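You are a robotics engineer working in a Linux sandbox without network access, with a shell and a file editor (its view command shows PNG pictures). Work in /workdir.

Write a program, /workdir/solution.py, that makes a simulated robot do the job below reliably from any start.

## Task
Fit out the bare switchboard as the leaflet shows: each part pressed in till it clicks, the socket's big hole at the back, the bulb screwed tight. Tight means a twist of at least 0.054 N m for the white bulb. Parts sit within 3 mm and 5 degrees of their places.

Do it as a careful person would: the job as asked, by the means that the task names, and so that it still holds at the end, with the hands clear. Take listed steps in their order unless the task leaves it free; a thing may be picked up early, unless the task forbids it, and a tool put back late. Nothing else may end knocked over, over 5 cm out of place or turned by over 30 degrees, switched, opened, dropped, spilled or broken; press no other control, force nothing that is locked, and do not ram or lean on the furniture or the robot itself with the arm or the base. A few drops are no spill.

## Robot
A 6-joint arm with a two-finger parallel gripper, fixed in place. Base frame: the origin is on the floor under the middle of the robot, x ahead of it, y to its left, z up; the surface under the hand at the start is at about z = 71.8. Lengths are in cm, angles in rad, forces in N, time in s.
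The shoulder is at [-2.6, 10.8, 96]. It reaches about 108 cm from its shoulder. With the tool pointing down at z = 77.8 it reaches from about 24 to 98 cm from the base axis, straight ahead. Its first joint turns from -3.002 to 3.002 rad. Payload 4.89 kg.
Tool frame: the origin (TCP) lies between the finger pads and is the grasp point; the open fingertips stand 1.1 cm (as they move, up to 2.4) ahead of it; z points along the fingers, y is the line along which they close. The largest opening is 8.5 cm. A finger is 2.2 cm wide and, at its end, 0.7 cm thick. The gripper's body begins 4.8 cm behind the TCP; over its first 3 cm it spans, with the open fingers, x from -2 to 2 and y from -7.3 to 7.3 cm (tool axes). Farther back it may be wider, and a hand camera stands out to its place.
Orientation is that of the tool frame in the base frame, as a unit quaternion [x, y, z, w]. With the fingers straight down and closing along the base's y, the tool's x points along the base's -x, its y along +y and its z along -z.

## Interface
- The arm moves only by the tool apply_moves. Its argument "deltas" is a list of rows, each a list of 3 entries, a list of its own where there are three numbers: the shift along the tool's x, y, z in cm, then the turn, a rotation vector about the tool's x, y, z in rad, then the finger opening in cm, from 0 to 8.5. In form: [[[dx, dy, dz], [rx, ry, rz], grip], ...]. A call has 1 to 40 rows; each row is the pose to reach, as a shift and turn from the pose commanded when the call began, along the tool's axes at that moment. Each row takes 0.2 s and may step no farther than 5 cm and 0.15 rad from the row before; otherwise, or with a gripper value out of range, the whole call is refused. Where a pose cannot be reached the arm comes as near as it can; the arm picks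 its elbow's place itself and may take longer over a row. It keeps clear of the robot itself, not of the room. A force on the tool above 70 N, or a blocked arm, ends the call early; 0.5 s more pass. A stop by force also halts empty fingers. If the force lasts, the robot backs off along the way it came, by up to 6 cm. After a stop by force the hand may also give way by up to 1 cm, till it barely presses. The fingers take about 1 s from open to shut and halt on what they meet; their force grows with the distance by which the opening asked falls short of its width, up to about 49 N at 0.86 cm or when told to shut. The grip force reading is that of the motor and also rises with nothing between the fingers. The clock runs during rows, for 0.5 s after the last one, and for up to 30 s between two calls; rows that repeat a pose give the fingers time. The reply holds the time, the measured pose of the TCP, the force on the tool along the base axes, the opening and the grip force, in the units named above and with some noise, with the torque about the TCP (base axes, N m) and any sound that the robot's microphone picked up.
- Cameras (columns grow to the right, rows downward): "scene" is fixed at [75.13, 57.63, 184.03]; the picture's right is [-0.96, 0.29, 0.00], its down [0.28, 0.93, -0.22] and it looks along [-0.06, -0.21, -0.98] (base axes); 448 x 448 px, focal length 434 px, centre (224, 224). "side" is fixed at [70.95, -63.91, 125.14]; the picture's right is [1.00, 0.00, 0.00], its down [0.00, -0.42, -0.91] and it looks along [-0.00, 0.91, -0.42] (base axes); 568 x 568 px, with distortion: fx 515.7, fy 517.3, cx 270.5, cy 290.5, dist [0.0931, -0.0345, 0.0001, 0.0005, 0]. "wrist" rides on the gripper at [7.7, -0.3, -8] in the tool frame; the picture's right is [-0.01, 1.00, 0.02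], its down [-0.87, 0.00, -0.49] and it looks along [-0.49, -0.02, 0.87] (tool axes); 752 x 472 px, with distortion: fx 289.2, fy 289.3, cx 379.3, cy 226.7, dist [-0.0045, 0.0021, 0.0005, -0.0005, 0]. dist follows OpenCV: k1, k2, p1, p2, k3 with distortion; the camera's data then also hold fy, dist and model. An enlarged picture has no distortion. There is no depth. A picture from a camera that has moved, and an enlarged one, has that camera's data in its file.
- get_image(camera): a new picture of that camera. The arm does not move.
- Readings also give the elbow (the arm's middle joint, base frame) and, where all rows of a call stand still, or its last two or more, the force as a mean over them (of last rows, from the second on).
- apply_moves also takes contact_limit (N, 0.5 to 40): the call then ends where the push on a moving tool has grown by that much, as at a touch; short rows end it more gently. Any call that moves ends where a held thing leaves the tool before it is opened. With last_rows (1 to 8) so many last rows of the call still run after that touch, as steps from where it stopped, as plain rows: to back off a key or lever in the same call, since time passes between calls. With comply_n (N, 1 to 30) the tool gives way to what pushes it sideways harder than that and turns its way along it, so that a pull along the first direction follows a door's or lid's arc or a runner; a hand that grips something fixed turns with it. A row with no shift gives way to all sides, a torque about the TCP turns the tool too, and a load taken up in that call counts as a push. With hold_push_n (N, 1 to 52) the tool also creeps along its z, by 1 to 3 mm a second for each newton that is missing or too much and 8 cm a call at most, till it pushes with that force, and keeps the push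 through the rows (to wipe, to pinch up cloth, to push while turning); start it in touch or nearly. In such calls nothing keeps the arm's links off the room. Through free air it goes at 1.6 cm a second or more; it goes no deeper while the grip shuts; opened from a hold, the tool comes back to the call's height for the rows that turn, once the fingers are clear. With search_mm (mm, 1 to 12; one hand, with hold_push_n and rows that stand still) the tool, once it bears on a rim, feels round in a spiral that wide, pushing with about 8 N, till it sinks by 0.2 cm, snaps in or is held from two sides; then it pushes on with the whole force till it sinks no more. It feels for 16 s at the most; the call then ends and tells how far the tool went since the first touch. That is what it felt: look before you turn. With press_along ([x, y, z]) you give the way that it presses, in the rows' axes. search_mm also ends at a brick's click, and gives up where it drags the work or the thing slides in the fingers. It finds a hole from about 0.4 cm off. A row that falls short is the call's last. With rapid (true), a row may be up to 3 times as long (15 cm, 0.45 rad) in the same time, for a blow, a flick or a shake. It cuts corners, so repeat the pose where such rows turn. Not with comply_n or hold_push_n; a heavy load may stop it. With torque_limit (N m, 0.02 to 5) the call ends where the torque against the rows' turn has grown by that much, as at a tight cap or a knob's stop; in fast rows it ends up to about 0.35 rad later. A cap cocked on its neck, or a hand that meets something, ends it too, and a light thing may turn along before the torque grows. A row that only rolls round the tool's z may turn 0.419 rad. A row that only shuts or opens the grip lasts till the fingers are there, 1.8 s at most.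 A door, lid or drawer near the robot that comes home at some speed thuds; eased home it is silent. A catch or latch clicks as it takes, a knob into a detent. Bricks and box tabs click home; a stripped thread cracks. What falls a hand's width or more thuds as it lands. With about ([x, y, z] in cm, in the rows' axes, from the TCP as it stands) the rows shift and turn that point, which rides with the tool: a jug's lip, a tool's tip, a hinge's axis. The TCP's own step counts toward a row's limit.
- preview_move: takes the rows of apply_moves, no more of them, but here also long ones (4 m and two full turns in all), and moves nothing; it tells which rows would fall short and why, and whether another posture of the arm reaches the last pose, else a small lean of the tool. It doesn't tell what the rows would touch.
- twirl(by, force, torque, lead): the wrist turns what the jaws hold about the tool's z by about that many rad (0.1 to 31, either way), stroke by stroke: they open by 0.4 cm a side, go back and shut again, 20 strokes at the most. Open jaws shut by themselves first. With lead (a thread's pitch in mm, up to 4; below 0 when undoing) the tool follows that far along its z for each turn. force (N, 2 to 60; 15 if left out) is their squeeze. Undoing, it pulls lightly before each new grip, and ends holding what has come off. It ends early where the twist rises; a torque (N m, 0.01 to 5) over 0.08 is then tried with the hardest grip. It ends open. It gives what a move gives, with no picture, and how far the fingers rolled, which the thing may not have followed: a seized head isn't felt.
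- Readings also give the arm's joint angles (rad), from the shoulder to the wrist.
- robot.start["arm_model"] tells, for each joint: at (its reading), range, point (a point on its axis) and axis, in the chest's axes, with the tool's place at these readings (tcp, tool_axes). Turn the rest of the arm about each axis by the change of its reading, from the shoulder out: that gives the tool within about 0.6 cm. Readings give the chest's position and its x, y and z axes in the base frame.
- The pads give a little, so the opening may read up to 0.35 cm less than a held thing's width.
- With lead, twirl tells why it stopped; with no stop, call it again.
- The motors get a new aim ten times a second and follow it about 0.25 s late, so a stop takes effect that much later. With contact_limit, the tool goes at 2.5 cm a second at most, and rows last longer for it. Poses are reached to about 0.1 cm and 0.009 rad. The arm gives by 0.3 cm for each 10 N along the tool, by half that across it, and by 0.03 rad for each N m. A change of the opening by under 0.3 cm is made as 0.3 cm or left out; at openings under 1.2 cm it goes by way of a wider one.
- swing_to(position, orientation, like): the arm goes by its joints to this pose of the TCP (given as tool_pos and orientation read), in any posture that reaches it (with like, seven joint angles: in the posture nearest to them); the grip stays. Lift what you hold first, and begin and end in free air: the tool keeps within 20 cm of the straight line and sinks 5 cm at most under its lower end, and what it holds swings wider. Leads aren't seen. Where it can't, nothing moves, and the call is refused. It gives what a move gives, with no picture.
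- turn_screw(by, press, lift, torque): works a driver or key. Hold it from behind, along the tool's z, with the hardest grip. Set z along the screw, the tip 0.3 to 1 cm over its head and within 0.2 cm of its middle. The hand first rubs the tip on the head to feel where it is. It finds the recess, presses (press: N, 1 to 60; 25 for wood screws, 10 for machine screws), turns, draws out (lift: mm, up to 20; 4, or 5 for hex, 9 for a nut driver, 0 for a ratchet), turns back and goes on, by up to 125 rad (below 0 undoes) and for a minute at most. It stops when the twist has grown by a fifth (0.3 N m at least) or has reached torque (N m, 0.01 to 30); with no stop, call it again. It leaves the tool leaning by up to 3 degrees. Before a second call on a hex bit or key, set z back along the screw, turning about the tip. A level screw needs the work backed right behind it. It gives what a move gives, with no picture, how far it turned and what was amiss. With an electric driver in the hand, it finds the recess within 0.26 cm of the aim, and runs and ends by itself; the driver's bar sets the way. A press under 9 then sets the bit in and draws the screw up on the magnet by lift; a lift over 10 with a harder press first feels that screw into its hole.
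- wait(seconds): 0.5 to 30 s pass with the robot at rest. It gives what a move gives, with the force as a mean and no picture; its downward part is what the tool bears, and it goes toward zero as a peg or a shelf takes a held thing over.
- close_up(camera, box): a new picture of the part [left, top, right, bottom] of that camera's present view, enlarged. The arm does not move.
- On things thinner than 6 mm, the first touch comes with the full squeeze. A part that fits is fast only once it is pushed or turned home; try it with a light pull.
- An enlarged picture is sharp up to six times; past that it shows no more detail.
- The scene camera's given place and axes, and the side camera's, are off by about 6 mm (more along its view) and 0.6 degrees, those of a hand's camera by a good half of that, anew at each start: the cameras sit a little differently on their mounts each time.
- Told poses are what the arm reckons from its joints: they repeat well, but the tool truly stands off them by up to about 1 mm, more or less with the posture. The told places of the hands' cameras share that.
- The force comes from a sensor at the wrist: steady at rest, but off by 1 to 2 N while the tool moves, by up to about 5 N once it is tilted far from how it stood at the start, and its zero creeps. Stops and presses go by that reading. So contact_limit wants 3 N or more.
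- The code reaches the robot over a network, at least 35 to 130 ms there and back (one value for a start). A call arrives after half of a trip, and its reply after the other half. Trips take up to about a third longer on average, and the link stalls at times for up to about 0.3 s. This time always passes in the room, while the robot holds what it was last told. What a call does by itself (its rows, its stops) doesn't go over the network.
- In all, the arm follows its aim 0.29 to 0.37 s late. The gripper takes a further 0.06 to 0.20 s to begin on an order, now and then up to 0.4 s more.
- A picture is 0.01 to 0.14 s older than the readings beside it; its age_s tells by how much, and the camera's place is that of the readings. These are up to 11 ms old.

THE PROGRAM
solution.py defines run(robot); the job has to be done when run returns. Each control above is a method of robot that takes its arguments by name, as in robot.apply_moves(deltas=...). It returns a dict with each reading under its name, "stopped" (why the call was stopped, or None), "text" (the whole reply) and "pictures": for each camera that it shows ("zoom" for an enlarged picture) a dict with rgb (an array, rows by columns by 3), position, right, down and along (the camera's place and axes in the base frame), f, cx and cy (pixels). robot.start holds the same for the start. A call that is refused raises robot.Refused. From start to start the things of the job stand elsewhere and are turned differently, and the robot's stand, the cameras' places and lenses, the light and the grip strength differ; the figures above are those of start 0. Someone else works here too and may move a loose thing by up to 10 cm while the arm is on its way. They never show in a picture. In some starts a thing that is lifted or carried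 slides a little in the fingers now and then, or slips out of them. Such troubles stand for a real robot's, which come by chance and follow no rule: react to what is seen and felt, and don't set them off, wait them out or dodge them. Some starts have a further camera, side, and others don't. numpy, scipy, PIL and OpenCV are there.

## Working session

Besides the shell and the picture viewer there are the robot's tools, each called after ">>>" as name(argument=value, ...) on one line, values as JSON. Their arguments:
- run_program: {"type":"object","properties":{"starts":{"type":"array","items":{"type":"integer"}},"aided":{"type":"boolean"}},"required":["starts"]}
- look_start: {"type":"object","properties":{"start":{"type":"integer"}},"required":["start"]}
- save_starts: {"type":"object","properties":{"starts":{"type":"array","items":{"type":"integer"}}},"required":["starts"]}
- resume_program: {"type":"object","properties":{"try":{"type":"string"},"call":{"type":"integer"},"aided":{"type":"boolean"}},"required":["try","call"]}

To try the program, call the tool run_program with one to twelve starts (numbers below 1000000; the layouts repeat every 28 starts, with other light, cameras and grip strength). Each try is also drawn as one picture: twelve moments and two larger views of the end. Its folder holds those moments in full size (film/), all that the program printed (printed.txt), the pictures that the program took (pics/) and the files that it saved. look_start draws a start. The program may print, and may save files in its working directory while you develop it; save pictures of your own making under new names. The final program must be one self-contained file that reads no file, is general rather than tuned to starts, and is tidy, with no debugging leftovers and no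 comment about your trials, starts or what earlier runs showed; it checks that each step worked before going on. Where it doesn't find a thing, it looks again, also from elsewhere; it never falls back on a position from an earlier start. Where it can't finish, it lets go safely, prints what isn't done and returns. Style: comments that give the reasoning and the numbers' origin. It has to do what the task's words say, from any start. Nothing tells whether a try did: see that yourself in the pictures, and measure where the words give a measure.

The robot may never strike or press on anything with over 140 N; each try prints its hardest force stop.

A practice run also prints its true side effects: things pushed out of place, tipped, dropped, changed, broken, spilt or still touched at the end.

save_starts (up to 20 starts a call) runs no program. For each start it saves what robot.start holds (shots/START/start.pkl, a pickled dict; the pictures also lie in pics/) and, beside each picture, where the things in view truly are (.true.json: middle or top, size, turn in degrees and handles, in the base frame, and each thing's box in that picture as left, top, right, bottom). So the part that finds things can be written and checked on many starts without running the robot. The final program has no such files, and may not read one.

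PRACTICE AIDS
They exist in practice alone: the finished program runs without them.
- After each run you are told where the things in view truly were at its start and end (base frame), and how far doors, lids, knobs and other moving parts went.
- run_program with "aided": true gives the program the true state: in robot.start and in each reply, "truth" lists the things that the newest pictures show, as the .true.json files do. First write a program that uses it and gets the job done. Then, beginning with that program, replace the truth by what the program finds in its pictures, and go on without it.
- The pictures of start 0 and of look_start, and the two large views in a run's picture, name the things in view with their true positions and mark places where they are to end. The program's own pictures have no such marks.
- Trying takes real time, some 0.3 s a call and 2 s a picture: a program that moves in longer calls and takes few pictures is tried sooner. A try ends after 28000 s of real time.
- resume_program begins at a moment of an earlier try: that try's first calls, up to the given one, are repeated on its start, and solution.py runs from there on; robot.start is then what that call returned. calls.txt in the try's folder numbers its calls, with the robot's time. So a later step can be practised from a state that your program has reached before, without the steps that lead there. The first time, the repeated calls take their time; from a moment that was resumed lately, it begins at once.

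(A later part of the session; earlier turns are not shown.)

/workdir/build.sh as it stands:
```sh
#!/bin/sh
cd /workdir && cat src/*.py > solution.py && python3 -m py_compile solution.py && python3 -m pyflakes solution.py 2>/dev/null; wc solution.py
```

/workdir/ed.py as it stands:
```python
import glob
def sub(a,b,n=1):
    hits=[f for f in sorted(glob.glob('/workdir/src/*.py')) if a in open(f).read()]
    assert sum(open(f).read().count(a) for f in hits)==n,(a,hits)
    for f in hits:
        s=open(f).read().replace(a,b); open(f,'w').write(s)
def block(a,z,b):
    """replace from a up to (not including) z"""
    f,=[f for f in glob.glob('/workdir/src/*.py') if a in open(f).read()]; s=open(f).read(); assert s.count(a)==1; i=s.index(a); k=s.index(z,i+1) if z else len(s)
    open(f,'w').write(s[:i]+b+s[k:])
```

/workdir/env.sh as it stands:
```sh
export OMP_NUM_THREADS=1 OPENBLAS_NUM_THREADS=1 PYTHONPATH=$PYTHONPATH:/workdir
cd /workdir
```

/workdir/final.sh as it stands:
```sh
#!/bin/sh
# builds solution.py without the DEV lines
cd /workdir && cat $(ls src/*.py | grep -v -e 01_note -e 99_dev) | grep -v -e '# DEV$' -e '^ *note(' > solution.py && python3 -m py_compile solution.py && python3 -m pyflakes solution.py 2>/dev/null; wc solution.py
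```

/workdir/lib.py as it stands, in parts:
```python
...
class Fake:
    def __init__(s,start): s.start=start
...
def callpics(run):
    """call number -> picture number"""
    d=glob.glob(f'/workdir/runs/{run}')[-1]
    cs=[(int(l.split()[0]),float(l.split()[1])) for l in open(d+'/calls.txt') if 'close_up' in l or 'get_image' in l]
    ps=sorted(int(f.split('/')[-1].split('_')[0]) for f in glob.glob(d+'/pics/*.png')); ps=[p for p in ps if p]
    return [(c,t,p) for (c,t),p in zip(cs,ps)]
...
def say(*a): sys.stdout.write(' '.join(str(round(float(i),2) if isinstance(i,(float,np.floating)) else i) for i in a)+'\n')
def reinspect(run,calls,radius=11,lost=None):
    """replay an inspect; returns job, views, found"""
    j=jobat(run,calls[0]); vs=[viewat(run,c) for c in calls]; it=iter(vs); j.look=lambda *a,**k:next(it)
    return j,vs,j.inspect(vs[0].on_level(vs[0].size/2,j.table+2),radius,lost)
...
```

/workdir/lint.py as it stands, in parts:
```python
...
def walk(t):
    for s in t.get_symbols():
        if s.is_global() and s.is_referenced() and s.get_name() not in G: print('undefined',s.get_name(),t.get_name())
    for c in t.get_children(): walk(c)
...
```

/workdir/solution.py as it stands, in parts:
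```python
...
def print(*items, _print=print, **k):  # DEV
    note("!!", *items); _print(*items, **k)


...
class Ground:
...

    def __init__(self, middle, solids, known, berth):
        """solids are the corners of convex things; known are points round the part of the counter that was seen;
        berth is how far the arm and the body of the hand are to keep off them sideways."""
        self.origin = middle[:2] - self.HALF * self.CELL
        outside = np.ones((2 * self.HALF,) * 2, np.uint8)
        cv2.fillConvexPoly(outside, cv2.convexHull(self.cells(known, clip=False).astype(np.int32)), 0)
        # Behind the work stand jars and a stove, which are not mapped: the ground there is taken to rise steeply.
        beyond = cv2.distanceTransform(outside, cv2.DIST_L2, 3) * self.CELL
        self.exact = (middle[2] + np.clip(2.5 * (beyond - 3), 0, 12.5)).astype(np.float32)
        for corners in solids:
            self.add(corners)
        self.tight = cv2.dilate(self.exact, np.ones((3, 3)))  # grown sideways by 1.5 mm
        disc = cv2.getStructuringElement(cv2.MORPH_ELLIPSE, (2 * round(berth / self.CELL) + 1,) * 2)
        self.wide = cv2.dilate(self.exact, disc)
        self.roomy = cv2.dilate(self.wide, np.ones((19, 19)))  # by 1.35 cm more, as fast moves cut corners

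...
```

>>> run_program(starts=[364,365,367,370,371,372,375,376,379,380,381,391])

```text
start 364: the program crashed; ended at 65 s after 33 calls; force stops 0; side effects: none; picture: runs/032_start364/film.png
truly, at the start (base frame, cm): bare switchboard middle [69.4, 37.1, 73.7], turned -31.0 degrees; bulb holder middle [43.6, 61.9, 74.5], turned -55.0 degrees; three-pin module middle [47.6, 74.9, 74.0], turned -175.0 degrees; china fuse base middle [45.9, 54.1, 73.8], turned 121.0 degrees; pilot lamp middle [40.6, 51.1, 73.6], turned -44.0 degrees; white switch middle [31.2, 59.1, 73.2], turned 35.0 degrees; white switch middle [46.4, 47.6, 74.0], turned 136.0 degrees; fan regulator middle [39.2, 68.3, 74.2], turned -55.0 degrees; red switch middle [53.1, 50.0, 74.0], turned 32.0 degrees; china fuse carrier middle [53.3, 60.4, 74.1], turned 123.0 degrees; regulator knob middle [36.5, 60.8, 73.5], turned 100.0 degrees; blue adaptor middle [49.1, 66.6, 74.3], turned -55.0 degrees; white bulb middle [62.4, 59.3, 73.6], turned 160.0 degrees; fittings board middle [45.8, 59.8, 72.7], turned -55.0 degrees
truly, at the end (base frame, cm): bare switchboard middle [69.4, 37.1, 73.7], turned -31.0 degrees; bulb holder middle [43.6, 61.9, 74.5], turned -55.0 degrees; three-pin module middle [47.6, 74.9, 74.0], turned -175.0 degrees; china fuse base middle [45.9, 54.1, 73.8], turned 121.0 degrees; pilot lamp middle [40.6, 51.1, 73.6], turned -44.0 degrees; white switch middle [31.2, 59.1, 73.2], turned 35.0 degrees; white switch middle [46.4, 47.6, 74.0], turned 136.0 degrees; fan regulator middle [39.2, 68.3, 74.2], turned -55.0 degrees; red switch middle [53.1, 50.0, 74.0], turned 32.0 degrees; china fuse carrier middle [53.3, 60.4, 74.1], turned 123.0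 degrees; regulator knob middle [36.5, 60.8, 73.5], turned 100.0 degrees; blue adaptor middle [49.1, 66.6, 74.3], turned -55.0 degrees; white bulb middle [62.4, 59.3, 73.6], turned 160.0 degrees; fittings board middle [45.8, 59.8, 72.7], turned -55.0 degrees; matchbox middle [62.3, 78.3, 72.5], turned 1.0 degrees; matchbox tray middle [62.3, 78.3, 72.4], slid to 0.0 (shut 0.0, open 3.4)
truly, parts that move: matchbox tray slides from 0 (shut) to 34 (open) mm: 0 at the start, 0 to 0 on the way, 0 at the end
Traceback (most recent call last):
  File "solution.py", line 2331, in run
    _run(Tap(robot))
    ~~~~^^^^^^^^^^^^
  File "solution.py", line 2308, in run
    job.survey()
    ~~~~~~~~~~^^
  File "solution.py", line 1501, in survey
    self.search(self.tray[:3, 3], all_seen, spots=9)
    ~~~~~~~~~~~^^^^^^^^^^^^^^^^^^^^^^^^^^^^^^^^^^^^^
  File "solution.py", line 1495, in search
    self.inspect(spot, 11, lost)
    ~~~~~~~~~~~~^^^^^^^^^^^^^^^^
  File "solution.py", line 1467, in inspect
    support = Ground(np.r_[point[:2], self.table], self.tray_solids() + self.board_solids(), circle(200, 0))
TypeError: Ground.__init__() missing 1 required positional argument: 'berth'

start 365: the program crashed; ended at 59 s after 32 calls; force stops 0; side effects: none; picture: runs/032_start365/film.png
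truly, at the start (base frame, cm): bare switchboard middle [69.8, 36.1, 73.6], turned -53.0 degrees; bulb holder middle [41.7, 70.2, 74.5], turned -103.0 degrees; three-pin module middle [48.0, 76.3, 73.9], turned -86.0 degrees; china fuse base middle [61.8, 59.5, 73.8], turned 83.0 degrees; pilot lamp middle [49.0, 56.7, 73.5], turned 74.0 degrees; white switch middle [38.8, 76.1, 73.1], turned -33.0 degrees; white switch middle [57.2, 51.9, 73.9], turned -38.0 degrees; fan regulator middle [48.2, 64.3, 74.1], turned -178.0 degrees; red switch middle [54.7, 62.8, 73.9], turned -153.0 degrees; china fuse carrier middle [60.0, 68.3, 74.0], turned 143.0 degrees; regulator knob middle [39.0, 57.7, 72.6], turned 136.0 degrees; blue adaptor middle [53.9, 73.0, 74.2], turned -37.0 degrees; white bulb middle [65.8, 64.0, 76.0], turned -40.0 degrees
truly, at the end (base frame, cm): bare switchboard middle [69.8, 36.1, 73.6], turned -53.0 degrees; bulb holder middle [41.7, 70.2, 74.5], turned -103.0 degrees; three-pin module middle [48.0, 76.3, 73.9], turned -86.0 degrees; china fuse base middle [61.8, 59.5, 73.8], turned 83.0 degrees; pilot lamp middle [49.0, 56.7, 73.5], turned 74.0 degrees; white switch middle [38.8, 76.1, 73.1], turned -33.0 degrees; white switch middle [57.2, 51.9, 73.9], turned -38.0 degrees; fan regulator middle [48.2, 64.3, 74.1], turned -178.0 degrees; red switch middle [54.7, 62.8, 73.9], turned -153.0 degrees; china fuse carrier middle [60.0, 68.3, 74.0], turned 143.0 degrees; regulator knob middle [39.0, 57.7, 72.6], turned 136.0 degrees; blue adaptor middle [53.9, 73.0, 74.2], turned -37.0 degrees; white bulb middle [65.8, 64.0, 76.0], turned -40.0 degrees; fittings board middle [52.8, 65.2, 72.6], turned -37.0 degrees; spent match middle [66.6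, 73.9, 71.8], turned -55.0 degrees; matchbox middle [65.2, 82.1, 72.5], turned -3.0 degrees
Traceback (most recent call last):
  File "solution.py", line 2331, in run
    _run(Tap(robot))
    ~~~~^^^^^^^^^^^^
  File "solution.py", line 2308, in run
    job.survey()
    ~~~~~~~~~~^^
  File "solution.py", line 1501, in survey
    self.search(self.tray[:3, 3], all_seen, spots=9)
    ~~~~~~~~~~~^^^^^^^^^^^^^^^^^^^^^^^^^^^^^^^^^^^^^
  File "solution.py", line 1495, in search
    self.inspect(spot, 11, lost)
    ~~~~~~~~~~~~^^^^^^^^^^^^^^^^
  File "solution.py", line 1467, in inspect
    support = Ground(np.r_[point[:2], self.table], self.tray_solids() + self.board_solids(), circle(200, 0))
TypeError: Ground.__init__() missing 1 required positional argument: 'berth'

start 367: the program crashed; ended at 59 s after 31 calls; force stops 0; side effects: none; picture: runs/032_start367/film.png
truly, at the start (base frame, cm): bare switchboard middle [82.4, 34.2, 74.2], turned -67.0 degrees; bulb holder middle [55.1, 75.1, 75.0], turned -121.0 degrees; three-pin module middle [56.0, 58.3, 74.5], turned 50.0 degrees; china fuse base middle [59.8, 35.2, 73.5], turned -130.0 degrees; pilot lamp middle [67.0, 68.0, 73.2], turned 30.0 degrees; white switch middle [42.3, 62.4, 74.4], turned -176.0 degrees; white switch middle [56.3, 42.7, 74.4], turned 36.0 degrees; fan regulator middle [47.8, 67.5, 74.7], turned -134.0 degrees; red switch middle [59.7, 51.0, 74.4], turned -88.0 degrees; china fuse carrier middle [64.8, 58.3, 74.6], turned 128.0 degrees; regulator knob middle [52.7, 62.8, 73.9], turned 149.0 degrees; blue adaptor middle [73.6, 56.0, 74.0], turned -48.0 degrees; white bulb middle [69.3, 52.4, 76.6], turned -61.0 degrees
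truly, at the end (base frame, cm): bare switchboard middle [82.4, 34.2, 74.2], turned -67.0 degrees; bulb holder middle [55.1, 75.1, 75.0], turned -121.0 degrees; three-pin module middle [56.0, 58.3, 74.5], turned 50.0 degrees; china fuse base middle [59.8, 35.2, 73.5], turned -130.0 degrees; pilot lamp middle [67.0, 68.0, 73.2], turned 30.0 degrees; white switch middle [42.3, 62.4, 74.4], turned -176.0 degrees; white switch middle [56.3, 42.7, 74.4], turned 36.0 degrees; fan regulator middle [47.8, 67.5, 74.7], turned -134.0 degrees; red switch middle [59.7, 51.0, 74.4], turned -88.0 degrees; china fuse carrier middle [64.8, 58.3, 74.6], turned 128.0 degrees; regulator knob middle [52.7, 62.8, 73.9], turned 149.0 degrees; blue adaptor middle [73.6, 56.0, 74.0], turned -48.0 degrees; white bulb middle [69.3, 52.4, 76.6], turned -61.0 degrees; fittings board middle [56.9, 57.2, 73.1], turned -52.0 degrees; matchbox middle [74.4, 73.4, 72.9], turned -2.0 degrees; matchbox tray middle [74.4, 73.4, 72.8], slid to 0.0 (shut 0.0, open 3.6)
truly, parts that move: power key slides from 0 (shut) to 2 (open) mm: -0 at the start, -0 to -0 on the way, -0 at the end; matchbox tray slides from 0 (shut) to 36 (open) mm: 0 at the start, 0 to 0 on the way, 0 at the end
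Traceback (most recent call last):
  File "solution.py", line 2331, in run
    _run(Tap(robot))
    ~~~~^^^^^^^^^^^^
  File "solution.py", line 2308, in run
    job.survey()
    ~~~~~~~~~~^^
  File "solution.py", line 1501, in survey
    self.search(self.tray[:3, 3], all_seen, spots=9)
    ~~~~~~~~~~~^^^^^^^^^^^^^^^^^^^^^^^^^^^^^^^^^^^^^
  File "solution.py", line 1495, in search
    self.inspect(spot, 11, lost)
    ~~~~~~~~~~~~^^^^^^^^^^^^^^^^
  File "solution.py", line 1467, in inspect
    support = Ground(np.r_[point[:2], self.table], self.tray_solids() + self.board_solids(), circle(200, 0))
TypeError: Ground.__init__() missing 1 required positional argument: 'berth'

start 370: the program crashed; ended at 64 s after 32 calls; force stops 0; side effects: none; picture: runs/032_start370/film.png
truly, at the start (base frame, cm): bare switchboard middle [77.5, 44.0, 74.4], turned -45.0 degrees; bulb holder middle [47.0, 58.0, 75.3], turned -146.0 degrees; three-pin module middle [48.9, 80.9, 74.7], turned 36.0 degrees; china fuse base middle [50.8, 67.7, 74.5], turned -134.0 degrees; pilot lamp middle [36.0, 65.6, 74.2], turned -93.0 degrees; white switch middle [35.8, 69.7, 74.7], turned -122.0 degrees; white switch middle [56.1, 50.1, 74.7], turned -122.0 degrees; fan regulator middle [42.9, 75.8, 74.9], turned -29.0 degrees; red switch middle [56.1, 61.8, 74.7], turned 56.0 degrees; china fuse carrier middle [62.0, 72.8, 74.8], turned 40.0 degrees; regulator knob middle [40.8, 63.7, 74.1], turned -113.0 degrees; blue adaptor middle [54.6, 74.6, 75.0], turned -45.0 degrees; white bulb middle [66.4, 62.7, 77.0], turned 12.0 degrees
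truly, at the end (base frame, cm): bare switchboard middle [77.5, 44.0, 74.4], turned -45.0 degrees; bulb holder middle [47.0, 58.0, 75.3], turned -146.0 degrees; three-pin module middle [48.9, 80.9, 74.7], turned 36.0 degrees; china fuse base middle [50.8, 67.7, 74.5], turned -134.0 degrees; pilot lamp middle [36.0, 65.6, 74.2], turned -93.0 degrees; white switch middle [35.8, 69.7, 74.7], turned -122.0 degrees; white switch middle [56.1, 50.1, 74.7], turned -122.0 degrees; fan regulator middle [42.9, 75.8, 74.9], turned -29.0 degrees; red switch middle [56.1, 61.8, 74.7], turned 56.0 degrees; china fuse carrier middle [62.0, 72.8, 74.8], turned 40.0 degrees; regulator knob middle [40.8, 63.7, 74.1], turned -113.0 degrees; blue adaptor middle [54.6, 74.6, 75.0], turned -45.0 degrees; white bulb middle [66.4, 62.7, 77.0], turned 12.0 degrees; fittings board middle [52.2, 66.1, 73.2], turned -45.0 degrees; matchbox middle [66.8, 85.4, 72.9], turned 3.0 degrees; matchbox tray middle [66.8, 85.4, 72.7], slid to 0.0 (shut 0.0, open 3.4)
truly, parts that move: matchbox tray slides from 0 (shut) to 34 (open) mm: 0 at the start, 0 to 0 on the way, 0 at the end
Traceback (most recent call last):
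  File "solution.py", line 2331, in run
    _run(Tap(robot))
    ~~~~^^^^^^^^^^^^
  File "solution.py", line 2308, in run
    job.survey()
    ~~~~~~~~~~^^
  File "solution.py", line 1501, in survey
    self.search(self.tray[:3, 3], all_seen, spots=9)
    ~~~~~~~~~~~^^^^^^^^^^^^^^^^^^^^^^^^^^^^^^^^^^^^^
  File "solution.py", line 1495, in search
    self.inspect(spot, 11, lost)
    ~~~~~~~~~~~~^^^^^^^^^^^^^^^^
  File "solution.py", line 1467, in inspect
    support = Ground(np.r_[point[:2], self.table], self.tray_solids() + self.board_solids(), circle(200, 0))
TypeError: Ground.__init__() missing 1 required positional argument: 'berth'

start 371: the program crashed; ended at 64 s after 31 calls; force stops 0; side effects: none; picture: runs/032_start371/film.png
truly, at the start (base frame, cm): bare switchboard middle [83.1, 45.4, 74.5], turned -59.0 degrees; bulb holder middle [51.3, 80.0, 75.4], turned -57.0 degrees; three-pin module middle [46.7, 72.2, 74.8], turned -57.0 degrees; china fuse base middle [60.4, 61.1, 74.6], turned 119.0 degrees; pilot lamp middle [50.1, 62.4, 74.3], turned 129.0 degrees; white switch middle [38.5, 69.4, 74.7], turned 77.0 degrees; white switch middle [55.2, 50.2, 74.7], turned -84.0 degrees; fan regulator middle [53.0, 68.4, 75.0], turned -47.0 degrees; red switch middle [63.8, 56.8, 74.7], turned 106.0 degrees; china fuse carrier middle [62.4, 50.4, 74.5], turned 139.0 degrees; regulator knob middle [68.6, 69.6, 73.8], turned -170.0 degrees; blue adaptor middle [57.8, 73.3, 75.1], turned -46.0 degrees; white bulb middle [68.9, 61.4, 77.0], turned -90.0 degrees
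truly, at the end (base frame, cm): bare switchboard middle [83.1, 45.4, 74.5], turned -59.0 degrees; bulb holder middle [51.3, 80.0, 75.4], turned -57.0 degrees; three-pin module middle [46.7, 72.2, 74.8], turned -57.0 degrees; china fuse base middle [60.4, 61.1, 74.6], turned 119.0 degrees; pilot lamp middle [50.1, 62.4, 74.3], turned 129.0 degrees; white switch middle [38.5, 69.4, 74.7], turned 77.0 degrees; white switch middle [55.2, 50.2, 74.7], turned -84.0 degrees; fan regulator middle [53.0, 68.4, 75.0], turned -47.0 degrees; red switch middle [63.8, 56.8, 74.7], turned 106.0 degrees; china fuse carrier middle [62.4, 50.4, 74.5], turned 139.0 degrees; regulator knob middle [68.6, 69.6, 73.8], turned -170.0 degrees; blue adaptor middle [57.8, 73.3, 75.1], turned -46.0 degrees; white bulb middle [68.9, 61.4, 77.0], turned -90.0 degrees; fittings board middle [55.3, 65.1, 73.3], turned -46.0 degrees; spent match middle [73.1, 77.2, 72.5], turned -11.0 degrees; matchbox middle [71.4, 84.2, 73.1], turned 3.0 degrees
Traceback (most recent call last):
  File "solution.py", line 2331, in run
    _run(Tap(robot))
    ~~~~^^^^^^^^^^^^
  File "solution.py", line 2308, in run
    job.survey()
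    ~~~~~~~~~~^^
  File "solution.py", line 1501, in survey
    self.search(self.tray[:3, 3], all_seen, spots=9)
    ~~~~~~~~~~~^^^^^^^^^^^^^^^^^^^^^^^^^^^^^^^^^^^^^
  File "solution.py", line 1495, in search
    self.inspect(spot, 11, lost)
    ~~~~~~~~~~~~^^^^^^^^^^^^^^^^
  File "solution.py", line 1467, in inspect
    support = Ground(np.r_[point[:2], self.table], self.tray_solids() + self.board_solids(), circle(200, 0))
TypeError: Ground.__init__() missing 1 required positional argument: 'berth'

start 372: the program crashed; ended at 102 s after 52 calls; force stops 0; side effects: none; picture: runs/032_start372/film.png
truly, at the start (base frame, cm): bare switchboard middle [75.1, 49.2, 73.4], turned -39.0 degrees; bulb holder middle [36.3, 74.0, 74.2], turned -126.0 degrees; three-pin module middle [40.6, 80.5, 73.7], turned -149.0 degrees; china fuse base middle [47.5, 61.5, 73.5], turned 55.0 degrees; pilot lamp middle [31.1, 65.5, 72.7], turned -162.0 degrees; white switch middle [36.6, 61.8, 73.6], turned 24.0 degrees; white switch middle [48.8, 51.8, 73.6], turned -14.0 degrees; fan regulator middle [40.3, 67.2, 73.8], turned 70.0 degrees; red switch middle [53.3, 58.6, 73.6], turned 121.0 degrees; china fuse carrier middle [50.2, 82.6, 72.6], turned -174.0 degrees; regulator knob middle [44.0, 55.8, 73.1], turned -130.0 degrees; blue adaptor middle [47.0, 74.9, 73.9], turned -52.0 degrees; white bulb middle [56.7, 64.0, 75.6], turned 174.0 degrees; fittings board middle [44.5, 67.6, 72.3], turned -48.0 degrees
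truly, at the end (base frame, cm): bare switchboard middle [68.5, 49.5, 73.4], turned -40.0 degrees; bulb holder middle [36.3, 74.0, 74.2], turned -126.0 degrees; three-pin module middle [40.6, 80.5, 73.7], turned -149.0 degrees; china fuse base middle [47.5, 61.5, 73.5], turned 55.0 degrees; pilot lamp middle [31.1, 65.5, 72.7], turned -162.0 degrees; white switch middle [36.6, 61.8, 73.6], turned 24.0 degrees; white switch middle [48.8, 51.8, 73.6], turned -14.0 degrees; fan regulator middle [40.3, 67.2, 73.8], turned 70.0 degrees; red switch middle [53.3, 58.6, 73.6], turned 121.0 degrees; china fuse carrier middle [50.2, 82.6, 72.6], turned -174.0 degrees; regulator knob middle [44.0, 55.8, 73.1], turned -130.0 degrees; blue adaptor middle [47.0, 74.9, 73.9], turned -52.0 degrees; white bulb middle [56.7, 64.0, 75.6], turned 174.0 degrees; fittings board middle [44.5, 67.6, 72.3], turned -48.0 degrees; matchbox middle [63.9, 85.8, 72.3], turned 1.0 degrees; matchbox tray middle [63.9, 85.8, 72.1], slid to 0.0 (shut 0.0, open 3.7)
truly, parts that move: power key slides from 0 (shut) to 2 (open) mm: -0 at the start, -0 to -0 on the way, -0 at the end; matchbox tray slides from 0 (shut) to 37 (open) mm: 0 at the start, 0 to 0 on the way, 0 at the end
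Traceback (most recent call last):
  File "solution.py", line 2331, in run
    _run(Tap(robot))
    ~~~~^^^^^^^^^^^^
  File "solution.py", line 2308, in run
    job.survey()
    ~~~~~~~~~~^^
  File "solution.py", line 1501, in survey
    self.search(self.tray[:3, 3], all_seen, spots=9)
    ~~~~~~~~~~~^^^^^^^^^^^^^^^^^^^^^^^^^^^^^^^^^^^^^
  File "solution.py", line 1495, in search
    self.inspect(spot, 11, lost)
    ~~~~~~~~~~~~^^^^^^^^^^^^^^^^
  File "solution.py", line 1467, in inspect
    support = Ground(np.r_[point[:2], self.table], self.tray_solids() + self.board_solids(), circle(200, 0))
TypeError: Ground.__init__() missing 1 required positional argument: 'berth'

start 375: the program crashed; ended at 66 s after 32 calls; force stops 0; side effects: none; picture: runs/032_start375/film.png
truly, at the start (base frame, cm): bare switchboard middle [77.8, 38.1, 73.6], turned -48.0 degrees; bulb holder middle [50.9, 72.0, 74.5], turned -158.0 degrees; three-pin module middle [55.6, 80.4, 73.7], turned -118.0 degrees; china fuse base middle [61.5, 52.2, 73.8], turned 123.0 degrees; pilot lamp middle [52.9, 53.6, 73.5], turned 126.0 degrees; white switch middle [44.0, 68.8, 73.9], turned 125.0 degrees; white switch middle [55.9, 47.2, 73.9], turned -16.0 degrees; fan regulator middle [51.3, 63.7, 74.1], turned -156.0 degrees; red switch middle [58.6, 57.8, 73.9], turned 144.0 degrees; china fuse carrier middle [59.2, 41.8, 72.9], turned -7.0 degrees; regulator knob middle [48.3, 56.9, 73.4], turned -177.0 degrees; blue adaptor middle [60.1, 68.4, 74.2], turned -61.0 degrees; white bulb middle [69.5, 68.3, 73.5], turned -95.0 degrees
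truly, at the end (base frame, cm): bare switchboard middle [77.8, 38.1, 73.6], turned -48.0 degrees; bulb holder middle [50.9, 72.0, 74.5], turned -158.0 degrees; three-pin module middle [55.6, 80.4, 73.7], turned -118.0 degrees; china fuse base middle [61.5, 52.2, 73.8], turned 123.0 degrees; pilot lamp middle [52.9, 53.6, 73.5], turned 126.0 degrees; white switch middle [44.0, 68.8, 73.9], turned 125.0 degrees; white switch middle [55.9, 47.2, 73.9], turned -16.0 degrees; fan regulator middle [51.3, 63.7, 74.1], turned -156.0 degrees; red switch middle [58.6, 57.8, 73.9], turned 144.0 degrees; china fuse carrier middle [59.2, 41.8, 72.9], turned -7.0 degrees; regulator knob middle [48.3, 56.9, 73.4], turned -177.0 degrees; blue adaptor middle [60.1, 68.4, 74.2], turned -61.0 degrees; white bulb middle [69.5, 68.3, 73.5], turned -95.0 degrees; fittings board middle [55.9, 61.6, 72.6], turned -61.0 degrees; matchbox middle [72.8, 78.9, 72.5], turned -2.0 degrees; matchbox tray middle [72.8, 78.9, 72.3], slid to 0.0 (shut 0.0, open 3.7)
truly, parts that move: matchbox tray slides from 0 (shut) to 37 (open) mm: 0 at the start, 0 to 0 on the way, 0 at the end
Traceback (most recent call last):
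  File "solution.py", line 2331, in run
    _run(Tap(robot))
    ~~~~^^^^^^^^^^^^
  File "solution.py", line 2308, in run
    job.survey()
    ~~~~~~~~~~^^
  File "solution.py", line 1501, in survey
    self.search(self.tray[:3, 3], all_seen, spots=9)
    ~~~~~~~~~~~^^^^^^^^^^^^^^^^^^^^^^^^^^^^^^^^^^^^^
  File "solution.py", line 1495, in search
    self.inspect(spot, 11, lost)
    ~~~~~~~~~~~~^^^^^^^^^^^^^^^^
  File "solution.py", line 1467, in inspect
    support = Ground(np.r_[point[:2], self.table], self.tray_solids() + self.board_solids(), circle(200, 0))
TypeError: Ground.__init__() missing 1 required positional argument: 'berth'

start 376: the program crashed; ended at 65 s after 33 calls; force stops 0; side effects: none; picture: runs/032_start376/film.png
truly, at the start (base frame, cm): bare switchboard middle [70.7, 48.4, 73.4], turned -36.0 degrees; bulb holder middle [45.0, 73.9, 74.3], turned -55.0 degrees; three-pin module middle [44.7, 90.5, 73.5], turned 4.0 degrees; china fuse base middle [55.4, 66.9, 73.5], turned 31.0 degrees; pilot lamp middle [53.3, 54.4, 72.5], turned -91.0 degrees; white switch middle [33.0, 74.3, 73.7], turned -107.0 degrees; white switch middle [50.2, 58.9, 73.7], turned 163.0 degrees; fan regulator middle [34.7, 82.2, 73.9], turned 88.0 degrees; red switch middle [48.5, 68.9, 73.7], turned 149.0 degrees; china fuse carrier middle [39.1, 71.7, 73.4], turned 37.0 degrees; regulator knob middle [43.7, 63.7, 73.2], turned -149.0 degrees; blue adaptor middle [47.7, 81.1, 74.0], turned -40.0 degrees; white bulb middle [59.1, 71.2, 75.8], turned 142.0 degrees; fittings board middle [46.1, 73.3, 72.3], turned -40.0 degrees
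truly, at the end (base frame, cm): bare switchboard middle [70.7, 48.4, 73.4], turned -36.0 degrees; bulb holder middle [45.0, 73.9, 74.3], turned -55.0 degrees; three-pin module middle [44.7, 90.5, 73.5], turned 4.0 degrees; china fuse base middle [55.4, 66.9, 73.5], turned 31.0 degrees; pilot lamp middle [53.3, 54.4, 72.5], turned -91.0 degrees; white switch middle [33.0, 74.3, 73.7], turned -107.0 degrees; white switch middle [50.2, 58.9, 73.7], turned 163.0 degrees; fan regulator middle [34.7, 82.2, 73.9], turned 88.0 degrees; red switch middle [48.5, 68.9, 73.7], turned 149.0 degrees; china fuse carrier middle [39.1, 71.7, 73.4], turned 37.0 degrees; regulator knob middle [43.7, 63.7, 73.2], turned -149.0 degrees; blue adaptor middle [47.7, 81.1, 74.0], turned -40.0 degrees; white bulb middle [59.1, 71.2, 75.8], turned 142.0 degrees; fittings board middle [46.1, 73.3, 72.3], turned -40.0 degrees; matchbox middle [63.4, 92.1, 72.2], turned 3.0 degrees; matchbox tray middle [63.4, 92.1, 72.0], slid to 0.0 (shut 0.0, open 3.4)
truly, parts that move: matchbox tray slides from 0 (shut) to 34 (open) mm: 0 at the start, 0 to 0 on the way, 0 at the end
Traceback (most recent call last):
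  File "solution.py", line 2331, in run
    _run(Tap(robot))
    ~~~~^^^^^^^^^^^^
  File "solution.py", line 2308, in run
    job.survey()
    ~~~~~~~~~~^^
  File "solution.py", line 1501, in survey
    self.search(self.tray[:3, 3], all_seen, spots=9)
    ~~~~~~~~~~~^^^^^^^^^^^^^^^^^^^^^^^^^^^^^^^^^^^^^
  File "solution.py", line 1495, in search
    self.inspect(spot, 11, lost)
    ~~~~~~~~~~~~^^^^^^^^^^^^^^^^
  File "solution.py", line 1467, in inspect
    support = Ground(np.r_[point[:2], self.table], self.tray_solids() + self.board_solids(), circle(200, 0))
TypeError: Ground.__init__() missing 1 required positional argument: 'berth'

start 379: the program crashed; ended at 61 s after 32 calls; force stops 0; side effects: none; picture: runs/032_start379/film.png
truly, at the start (base frame, cm): bare switchboard middle [79.0, 43.3, 73.8], turned -35.0 degrees; bulb holder middle [53.9, 78.3, 74.6], turned -161.0 degrees; three-pin module middle [56.2, 66.4, 74.1], turned -43.0 degrees; china fuse base middle [61.4, 62.7, 73.9], turned -15.0 degrees; pilot lamp middle [53.7, 51.8, 72.9], turned -47.0 degrees; white switch middle [45.4, 64.3, 74.0], turned 83.0 degrees; white switch middle [58.8, 47.3, 73.3], turned -28.0 degrees; fan regulator middle [41.9, 73.0, 73.5], turned -125.0 degrees; red switch middle [68.3, 58.5, 74.0], turned 160.0 degrees; china fuse carrier middle [66.6, 68.3, 74.2], turned 141.0 degrees; regulator knob middle [49.6, 68.8, 73.6], turned 15.0 degrees; blue adaptor middle [60.9, 73.1, 74.4], turned -36.0 degrees; white bulb middle [72.0, 63.8, 76.0], turned -175.0 degrees
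truly, at the end (base frame, cm): bare switchboard middle [79.0, 43.3, 73.8], turned -35.0 degrees; bulb holder middle [53.9, 78.3, 74.6], turned -161.0 degrees; three-pin module middle [56.2, 66.4, 74.1], turned -43.0 degrees; china fuse base middle [61.4, 62.7, 73.9], turned -15.0 degrees; pilot lamp middle [53.7, 51.8, 72.9], turned -47.0 degrees; white switch middle [45.4, 64.3, 74.0], turned 83.0 degrees; white switch middle [58.8, 47.3, 73.3], turned -28.0 degrees; fan regulator middle [41.9, 73.0, 73.5], turned -125.0 degrees; red switch middle [68.3, 58.5, 74.0], turned 160.0 degrees; china fuse carrier middle [66.6, 68.3, 74.2], turned 141.0 degrees; regulator knob middle [49.6, 68.8, 73.6], turned 15.0 degrees; blue adaptor middle [60.9, 73.1, 74.4], turned -36.0 degrees; white bulb middle [72.0, 63.8, 76.0], turned -175.0 degrees; fittings board middle [59.6, 65.6, 72.7], turned -39.0 degrees; matchbox middle [68.8, 83.3, 72.6], turned 6.0 degrees; matchbox tray middle [68.8, 83.3, 72.5], slid to 0.0 (shut 0.0, open 3.4)
truly, parts that move: matchbox tray slides from 0 (shut) to 34 (open) mm: 0 at the start, 0 to 0 on the way, 0 at the end
Traceback (most recent call last):
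  File "solution.py", line 2331, in run
    _run(Tap(robot))
    ~~~~^^^^^^^^^^^^
  File "solution.py", line 2308, in run
    job.survey()
    ~~~~~~~~~~^^
  File "solution.py", line 1501, in survey
    self.search(self.tray[:3, 3], all_seen, spots=9)
    ~~~~~~~~~~~^^^^^^^^^^^^^^^^^^^^^^^^^^^^^^^^^^^^^
  File "solution.py", line 1495, in search
    self.inspect(spot, 11, lost)
    ~~~~~~~~~~~~^^^^^^^^^^^^^^^^
  File "solution.py", line 1467, in inspect
    support = Ground(np.r_[point[:2], self.table], self.tray_solids() + self.board_solids(), circle(200, 0))
TypeError: Ground.__init__() missing 1 required positional argument: 'berth'

start 380: the program crashed; ended at 65 s after 33 calls; force stops 0; side effects: none; picture: runs/032_start380/film.png
truly, at the start (base frame, cm): bare switchboard middle [77.6, 44.5, 73.5], turned -35.0 degrees; bulb holder middle [42.4, 68.6, 74.3], turned 132.0 degrees; three-pin module middle [43.8, 50.4, 73.6], turned 143.0 degrees; china fuse base middle [42.9, 76.6, 73.2], turned 4.0 degrees; pilot lamp middle [66.4, 62.5, 72.7], turned -30.0 degrees; white switch middle [33.7, 62.3, 73.8], turned 140.0 degrees; white switch middle [50.9, 50.6, 73.8], turned 4.0 degrees; fan regulator middle [47.2, 62.7, 74.0], turned -90.0 degrees; red switch middle [56.6, 50.2, 73.8], turned -69.0 degrees; china fuse carrier middle [57.3, 61.9, 73.9], turned 135.0 degrees; regulator knob middle [52.4, 57.7, 73.3], turned -123.0 degrees; blue adaptor middle [56.3, 71.3, 73.4], turned -131.0 degrees; white bulb middle [62.2, 57.0, 75.8], turned -161.0 degrees; fittings board middle [50.1, 60.0, 72.5], turned -45.0 degrees
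truly, at the end (base frame, cm): bare switchboard middle [77.6, 44.5, 73.5], turned -35.0 degrees; bulb holder middle [42.4, 68.6, 74.3], turned 132.0 degrees; three-pin module middle [43.8, 50.4, 73.6], turned 143.0 degrees; china fuse base middle [42.9, 76.6, 73.2], turned 4.0 degrees; pilot lamp middle [66.4, 62.5, 72.7], turned -30.0 degrees; white switch middle [33.7, 62.3, 73.8], turned 140.0 degrees; white switch middle [50.9, 50.6, 73.8], turned 4.0 degrees; fan regulator middle [47.2, 62.7, 74.0], turned -90.0 degrees; red switch middle [56.6, 50.2, 73.8], turned -69.0 degrees; china fuse carrier middle [57.3, 61.9, 73.9], turned 135.0 degrees; regulator knob middle [52.4, 57.7, 73.3], turned -123.0 degrees; blue adaptor middle [56.3, 71.3, 73.4], turned -131.0 degrees; white bulb middle [62.2, 57.0, 75.8], turned -161.0 degrees; fittings board middle [50.1, 60.0, 72.5], turned -45.0 degrees; matchbox middle [63.5, 81.2, 72.5], turned 6.0 degrees; matchbox tray middle [63.5, 81.2, 72.3], slid to 0.0 (shut 0.0, open 3.8)
truly, parts that move: matchbox tray slides from 0 (shut) to 38 (open) mm: 0 at the start, 0 to 0 on the way, 0 at the end
Traceback (most recent call last):
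  File "solution.py", line 2331, in run
    _run(Tap(robot))
    ~~~~^^^^^^^^^^^^
  File "solution.py", line 2308, in run
    job.survey()
    ~~~~~~~~~~^^
  File "solution.py", line 1501, in survey
    self.search(self.tray[:3, 3], all_seen, spots=9)
    ~~~~~~~~~~~^^^^^^^^^^^^^^^^^^^^^^^^^^^^^^^^^^^^^
  File "solution.py", line 1495, in search
    self.inspect(spot, 11, lost)
    ~~~~~~~~~~~~^^^^^^^^^^^^^^^^
  File "solution.py", line 1467, in inspect
    support = Ground(np.r_[point[:2], self.table], self.tray_solids() + self.board_solids(), circle(200, 0))
TypeError: Ground.__init__() missing 1 required positional argument: 'berth'

start 381: the program crashed; ended at 62 s after 32 calls; force stops 0; side effects: none; picture: runs/032_start381/film.png
truly, at the start (base frame, cm): bare switchboard middle [79.7, 25.9, 73.8], turned -44.0 degrees; bulb holder middle [42.1, 57.3, 74.6], turned -108.0 degrees; three-pin module middle [46.9, 64.7, 73.9], turned 0.0 degrees; china fuse base middle [58.1, 47.6, 73.9], turned 53.0 degrees; pilot lamp middle [50.6, 39.6, 73.6], turned -102.0 degrees; white switch middle [36.2, 54.7, 73.8], turned -91.0 degrees; white switch middle [53.4, 39.9, 74.0], turned -173.0 degrees; fan regulator middle [50.1, 53.8, 74.2], turned -73.0 degrees; red switch middle [59.7, 39.2, 74.0], turned 127.0 degrees; china fuse carrier middle [61.4, 52.4, 74.2], turned 131.0 degrees; regulator knob middle [44.8, 49.2, 73.6], turned -8.0 degrees; blue adaptor middle [56.7, 58.1, 74.3], turned -49.0 degrees; white bulb middle [80.0, 51.5, 73.7], turned 149.0 degrees
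truly, at the end (base frame, cm): bare switchboard middle [79.7, 25.9, 73.8], turned -44.0 degrees; bulb holder middle [42.1, 57.3, 74.6], turned -108.0 degrees; three-pin module middle [46.9, 64.7, 73.9], turned 0.0 degrees; china fuse base middle [58.1, 47.6, 73.9], turned 53.0 degrees; pilot lamp middle [50.6, 39.6, 73.6], turned -102.0 degrees; white switch middle [36.2, 54.7, 73.8], turned -91.0 degrees; white switch middle [53.4, 39.9, 74.0], turned -173.0 degrees; fan regulator middle [50.1, 53.8, 74.2], turned -73.0 degrees; red switch middle [59.7, 39.2, 74.0], turned 127.0 degrees; china fuse carrier middle [61.4, 52.4, 74.2], turned 131.0 degrees; regulator knob middle [44.8, 49.2, 73.6], turned -8.0 degrees; blue adaptor middle [56.7, 58.1, 74.3], turned -49.0 degrees; white bulb middle [80.0, 51.5, 73.7], turned 149.0 degrees; fittings board middle [54.1, 51.0, 72.7], turned -49.0 degrees; matchbox middle [70.2, 67.8, 72.7], turned -2.0 degrees; matchbox tray middle [70.2, 67.8, 72.5], slid to 0.0 (shut 0.0, open 3.7)
truly, parts that move: brass gas spindle turns from 0 (shut) to 160 (open) degrees: 0 at the start, 0 to 0 on the way, 0 at the end; matchbox tray slides from 0 (shut) to 37 (open) mm: 0 at the start, 0 to 0 on the way, 0 at the end
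Traceback (most recent call last):
  File "solution.py", line 2331, in run
    _run(Tap(robot))
    ~~~~^^^^^^^^^^^^
  File "solution.py", line 2308, in run
    job.survey()
    ~~~~~~~~~~^^
  File "solution.py", line 1501, in survey
    self.search(self.tray[:3, 3], all_seen, spots=9)
    ~~~~~~~~~~~^^^^^^^^^^^^^^^^^^^^^^^^^^^^^^^^^^^^^
  File "solution.py", line 1495, in search
    self.inspect(spot, 11, lost)
    ~~~~~~~~~~~~^^^^^^^^^^^^^^^^
  File "solution.py", line 1467, in inspect
    support = Ground(np.r_[point[:2], self.table], self.tray_solids() + self.board_solids(), circle(200, 0))
TypeError: Ground.__init__() missing 1 required positional argument: 'berth'

start 391: the program crashed; ended at 69 s after 33 calls; force stops 0; side effects: none; picture: runs/032_start391/film.png
truly, at the start (base frame, cm): bare switchboard middle [69.0, 33.4, 74.7], turned -34.0 degrees; bulb holder middle [41.1, 72.8, 75.6], turned 75.0 degrees; three-pin module middle [44.7, 66.0, 75.0], turned -102.0 degrees; china fuse base middle [53.5, 49.9, 74.8], turned 63.0 degrees; pilot lamp middle [37.2, 63.0, 74.6], turned 150.0 degrees; white switch middle [34.1, 70.5, 75.0], turned 55.0 degrees; white switch middle [45.8, 46.9, 75.0], turned 76.0 degrees; fan regulator middle [48.0, 77.0, 75.2], turned 72.0 degrees; red switch middle [43.2, 57.5, 75.0], turned 157.0 degrees; china fuse carrier middle [54.6, 62.1, 75.1], turned 118.0 degrees; regulator knob middle [29.0, 67.3, 73.7], turned 42.0 degrees; blue adaptor middle [51.0, 69.3, 75.3], turned -62.0 degrees; white bulb middle [63.3, 59.9, 75.0], turned 83.0 degrees; fittings board middle [46.5, 62.4, 73.6], turned -62.0 degrees
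truly, at the end (base frame, cm): bare switchboard middle [69.0, 33.4, 74.7], turned -34.0 degrees; bulb holder middle [41.1, 72.8, 75.6], turned 75.0 degrees; three-pin module middle [44.7, 66.0, 75.0], turned -102.0 degrees; china fuse base middle [53.5, 49.9, 74.8], turned 63.0 degrees; pilot lamp middle [37.2, 63.0, 74.6], turned 150.0 degrees; white switch middle [34.1, 70.5, 75.0], turned 55.0 degrees; white switch middle [45.8, 46.9, 75.0], turned 76.0 degrees; fan regulator middle [48.0, 77.0, 75.2], turned 72.0 degrees; red switch middle [43.2, 57.5, 75.0], turned 157.0 degrees; china fuse carrier middle [54.6, 62.1, 75.1], turned 118.0 degrees; regulator knob middle [29.0, 67.3, 73.7], turned 42.0 degrees; blue adaptor middle [51.0, 69.3, 75.3], turned -62.0 degrees; white bulb middle [63.3, 59.9, 75.0], turned 83.0 degrees; fittings board middle [46.5, 62.4, 73.6], turned -62.0 degrees; matchbox middle [63.7, 79.0, 73.4], turned -3.0 degrees; matchbox tray middle [63.7, 79.0, 73.3], slid to 0.0 (shut 0.0, open 3.5)
truly, parts that move: matchbox tray slides from 0 (shut) to 35 (open) mm: 0 at the start, 0 to 0 on the way, 0 at the end
Traceback (most recent call last):
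  File "solution.py", line 2331, in run
    _run(Tap(robot))
    ~~~~^^^^^^^^^^^^
  File "solution.py", line 2308, in run
    job.survey()
    ~~~~~~~~~~^^
  File "solution.py", line 1501, in survey
    self.search(self.tray[:3, 3], all_seen, spots=9)
    ~~~~~~~~~~~^^^^^^^^^^^^^^^^^^^^^^^^^^^^^^^^^^^^^
  File "solution.py", line 1495, in search
    self.inspect(spot, 11, lost)
    ~~~~~~~~~~~~^^^^^^^^^^^^^^^^
  File "solution.py", line 1467, in inspect
    support = Ground(np.r_[point[:2], self.table], self.tray_solids() + self.board_solids(), circle(200, 0))
TypeError: Ground.__init__() missing 1 required positional argument: 'berth'
```

```bash
cd /workdir && . ./env.sh && python3 - <<'EOF'
exec(open('ed.py').read())
sub('def __init__(self, middle, solids, known, berth):','def __init__(self, middle, solids, known, berth=0.0):')
EOF
cat > arity.py <<'EOF'
"""static check: every call of an own function/method/class fits some signature of that name; every attribute exists somewhere"""
import ast,collections,sys,numpy as np,cv2,scipy.spatial,scipy.spatial.transform,itertools,functools,contextlib
t=ast.parse(open('solution.py').read()); sig=collections.defaultdict(list); attrs=set()
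def add(name,f,meth):
    a=f.args; names=[x.arg for x in a.args][meth:]; sig[name].append((names,len(names)-len(a.defaults),a.vararg,a.kwarg,[x.arg for x in a.kwonlyargs]))
inclass=set()
for c in ast.walk(t):
    if isinstance(c,ast.ClassDef):
        for f in c.body:
            if isinstance(f,ast.FunctionDef):
                inclass.add(f); st=any(getattr(d,'id','')=='staticmethod' for d in f.decorator_list); attrs.add(f.name)
                add(c.name if f.name=='__init__' else '.'+f.name,f,0 if st else 1)
            if isinstance(f,ast.Assign):
                attrs|={n.id for n in ast.walk(f) if isinstance(n,ast.Name)}
for f in ast.walk(t):
    if isinstance(f,ast.FunctionDef) and f not in inclass: add(f.name,f,0)
    if isinstance(f,ast.Attribute) and isinstance(f.ctx,ast.Store): attrs.add(f.attr)
for c in ast.walk(t):
    if isinstance(c,ast.Call):
        n=c.func.id if isinstance(c.func,ast.Name) else '.'+c.func.attr if isinstance(c.func,ast.Attribute) else None
        if n in sig and not any(isinstance(a,ast.Starred) for a in c.args):
            kw=[k.arg for k in c.keywords if k.arg]
            ok=any((len(c.args)<=len(names) or va) and all(k in names[len(c.args):]+ko or kwa for k in kw) and all(i<len(c.args) or names[i] in kw for i in range(need)) for names,need,va,kwa,ko in sig[n])
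            if not ok: print('arity',c.lineno,ast.unparse(c)[:110])
foreign=set().union(*map(dir,(np,np.ndarray,np.linalg,cv2,list,dict,str,set,itertools,functools,contextlib,collections,scipy.spatial.transform.Rotation,np.ufunc)))
print('unknown attrs',sorted({a.attr for a in ast.walk(t) if isinstance(a,ast.Attribute)}-attrs-foreign))
EOF
./final.sh && python3 arity.py; python3 lint.py; awk 'length>120' solution.py; ./build.sh; cp solution.py sol_033.py
cat > exp/w6.py <<'EOF'
exec(open('lib.py').read())
run='031_start351'
cs=[c for c,t,p in callpics(run) if 440<c<451][-2:]
j,vs,f=reinspect(run,cs,7); say([(p.name,p.score) for p in f])
EOF
python3 exp/w6.py
```

```text
  2246  15060 120816 solution.py
arity 18 np.eye(3)
arity 44 np.eye(3)
arity 45 np.eye(4)
arity 536 np.eye(3)
arity 368 np.eye(4)
arity 540 np.eye(2)
arity 1303 np.eye(4)
arity 597 np.add.at(pattern, (row, column, channels), values)
arity 1028 np.eye(4)
unknown attrs ['Refused', '_replace', 'close_up', 'cost', 'equations', 'frame', 'get_image', 'grasp', 'max_bound', 'min_bound', 'neighbors', 'points', 'simplices', 'slack', 'start', 'volume', 'x']
unused ['_', 'run']
  2336  15548 125591 solution.py
[('adaptor', np.float64(0.9658487118096962))]
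```

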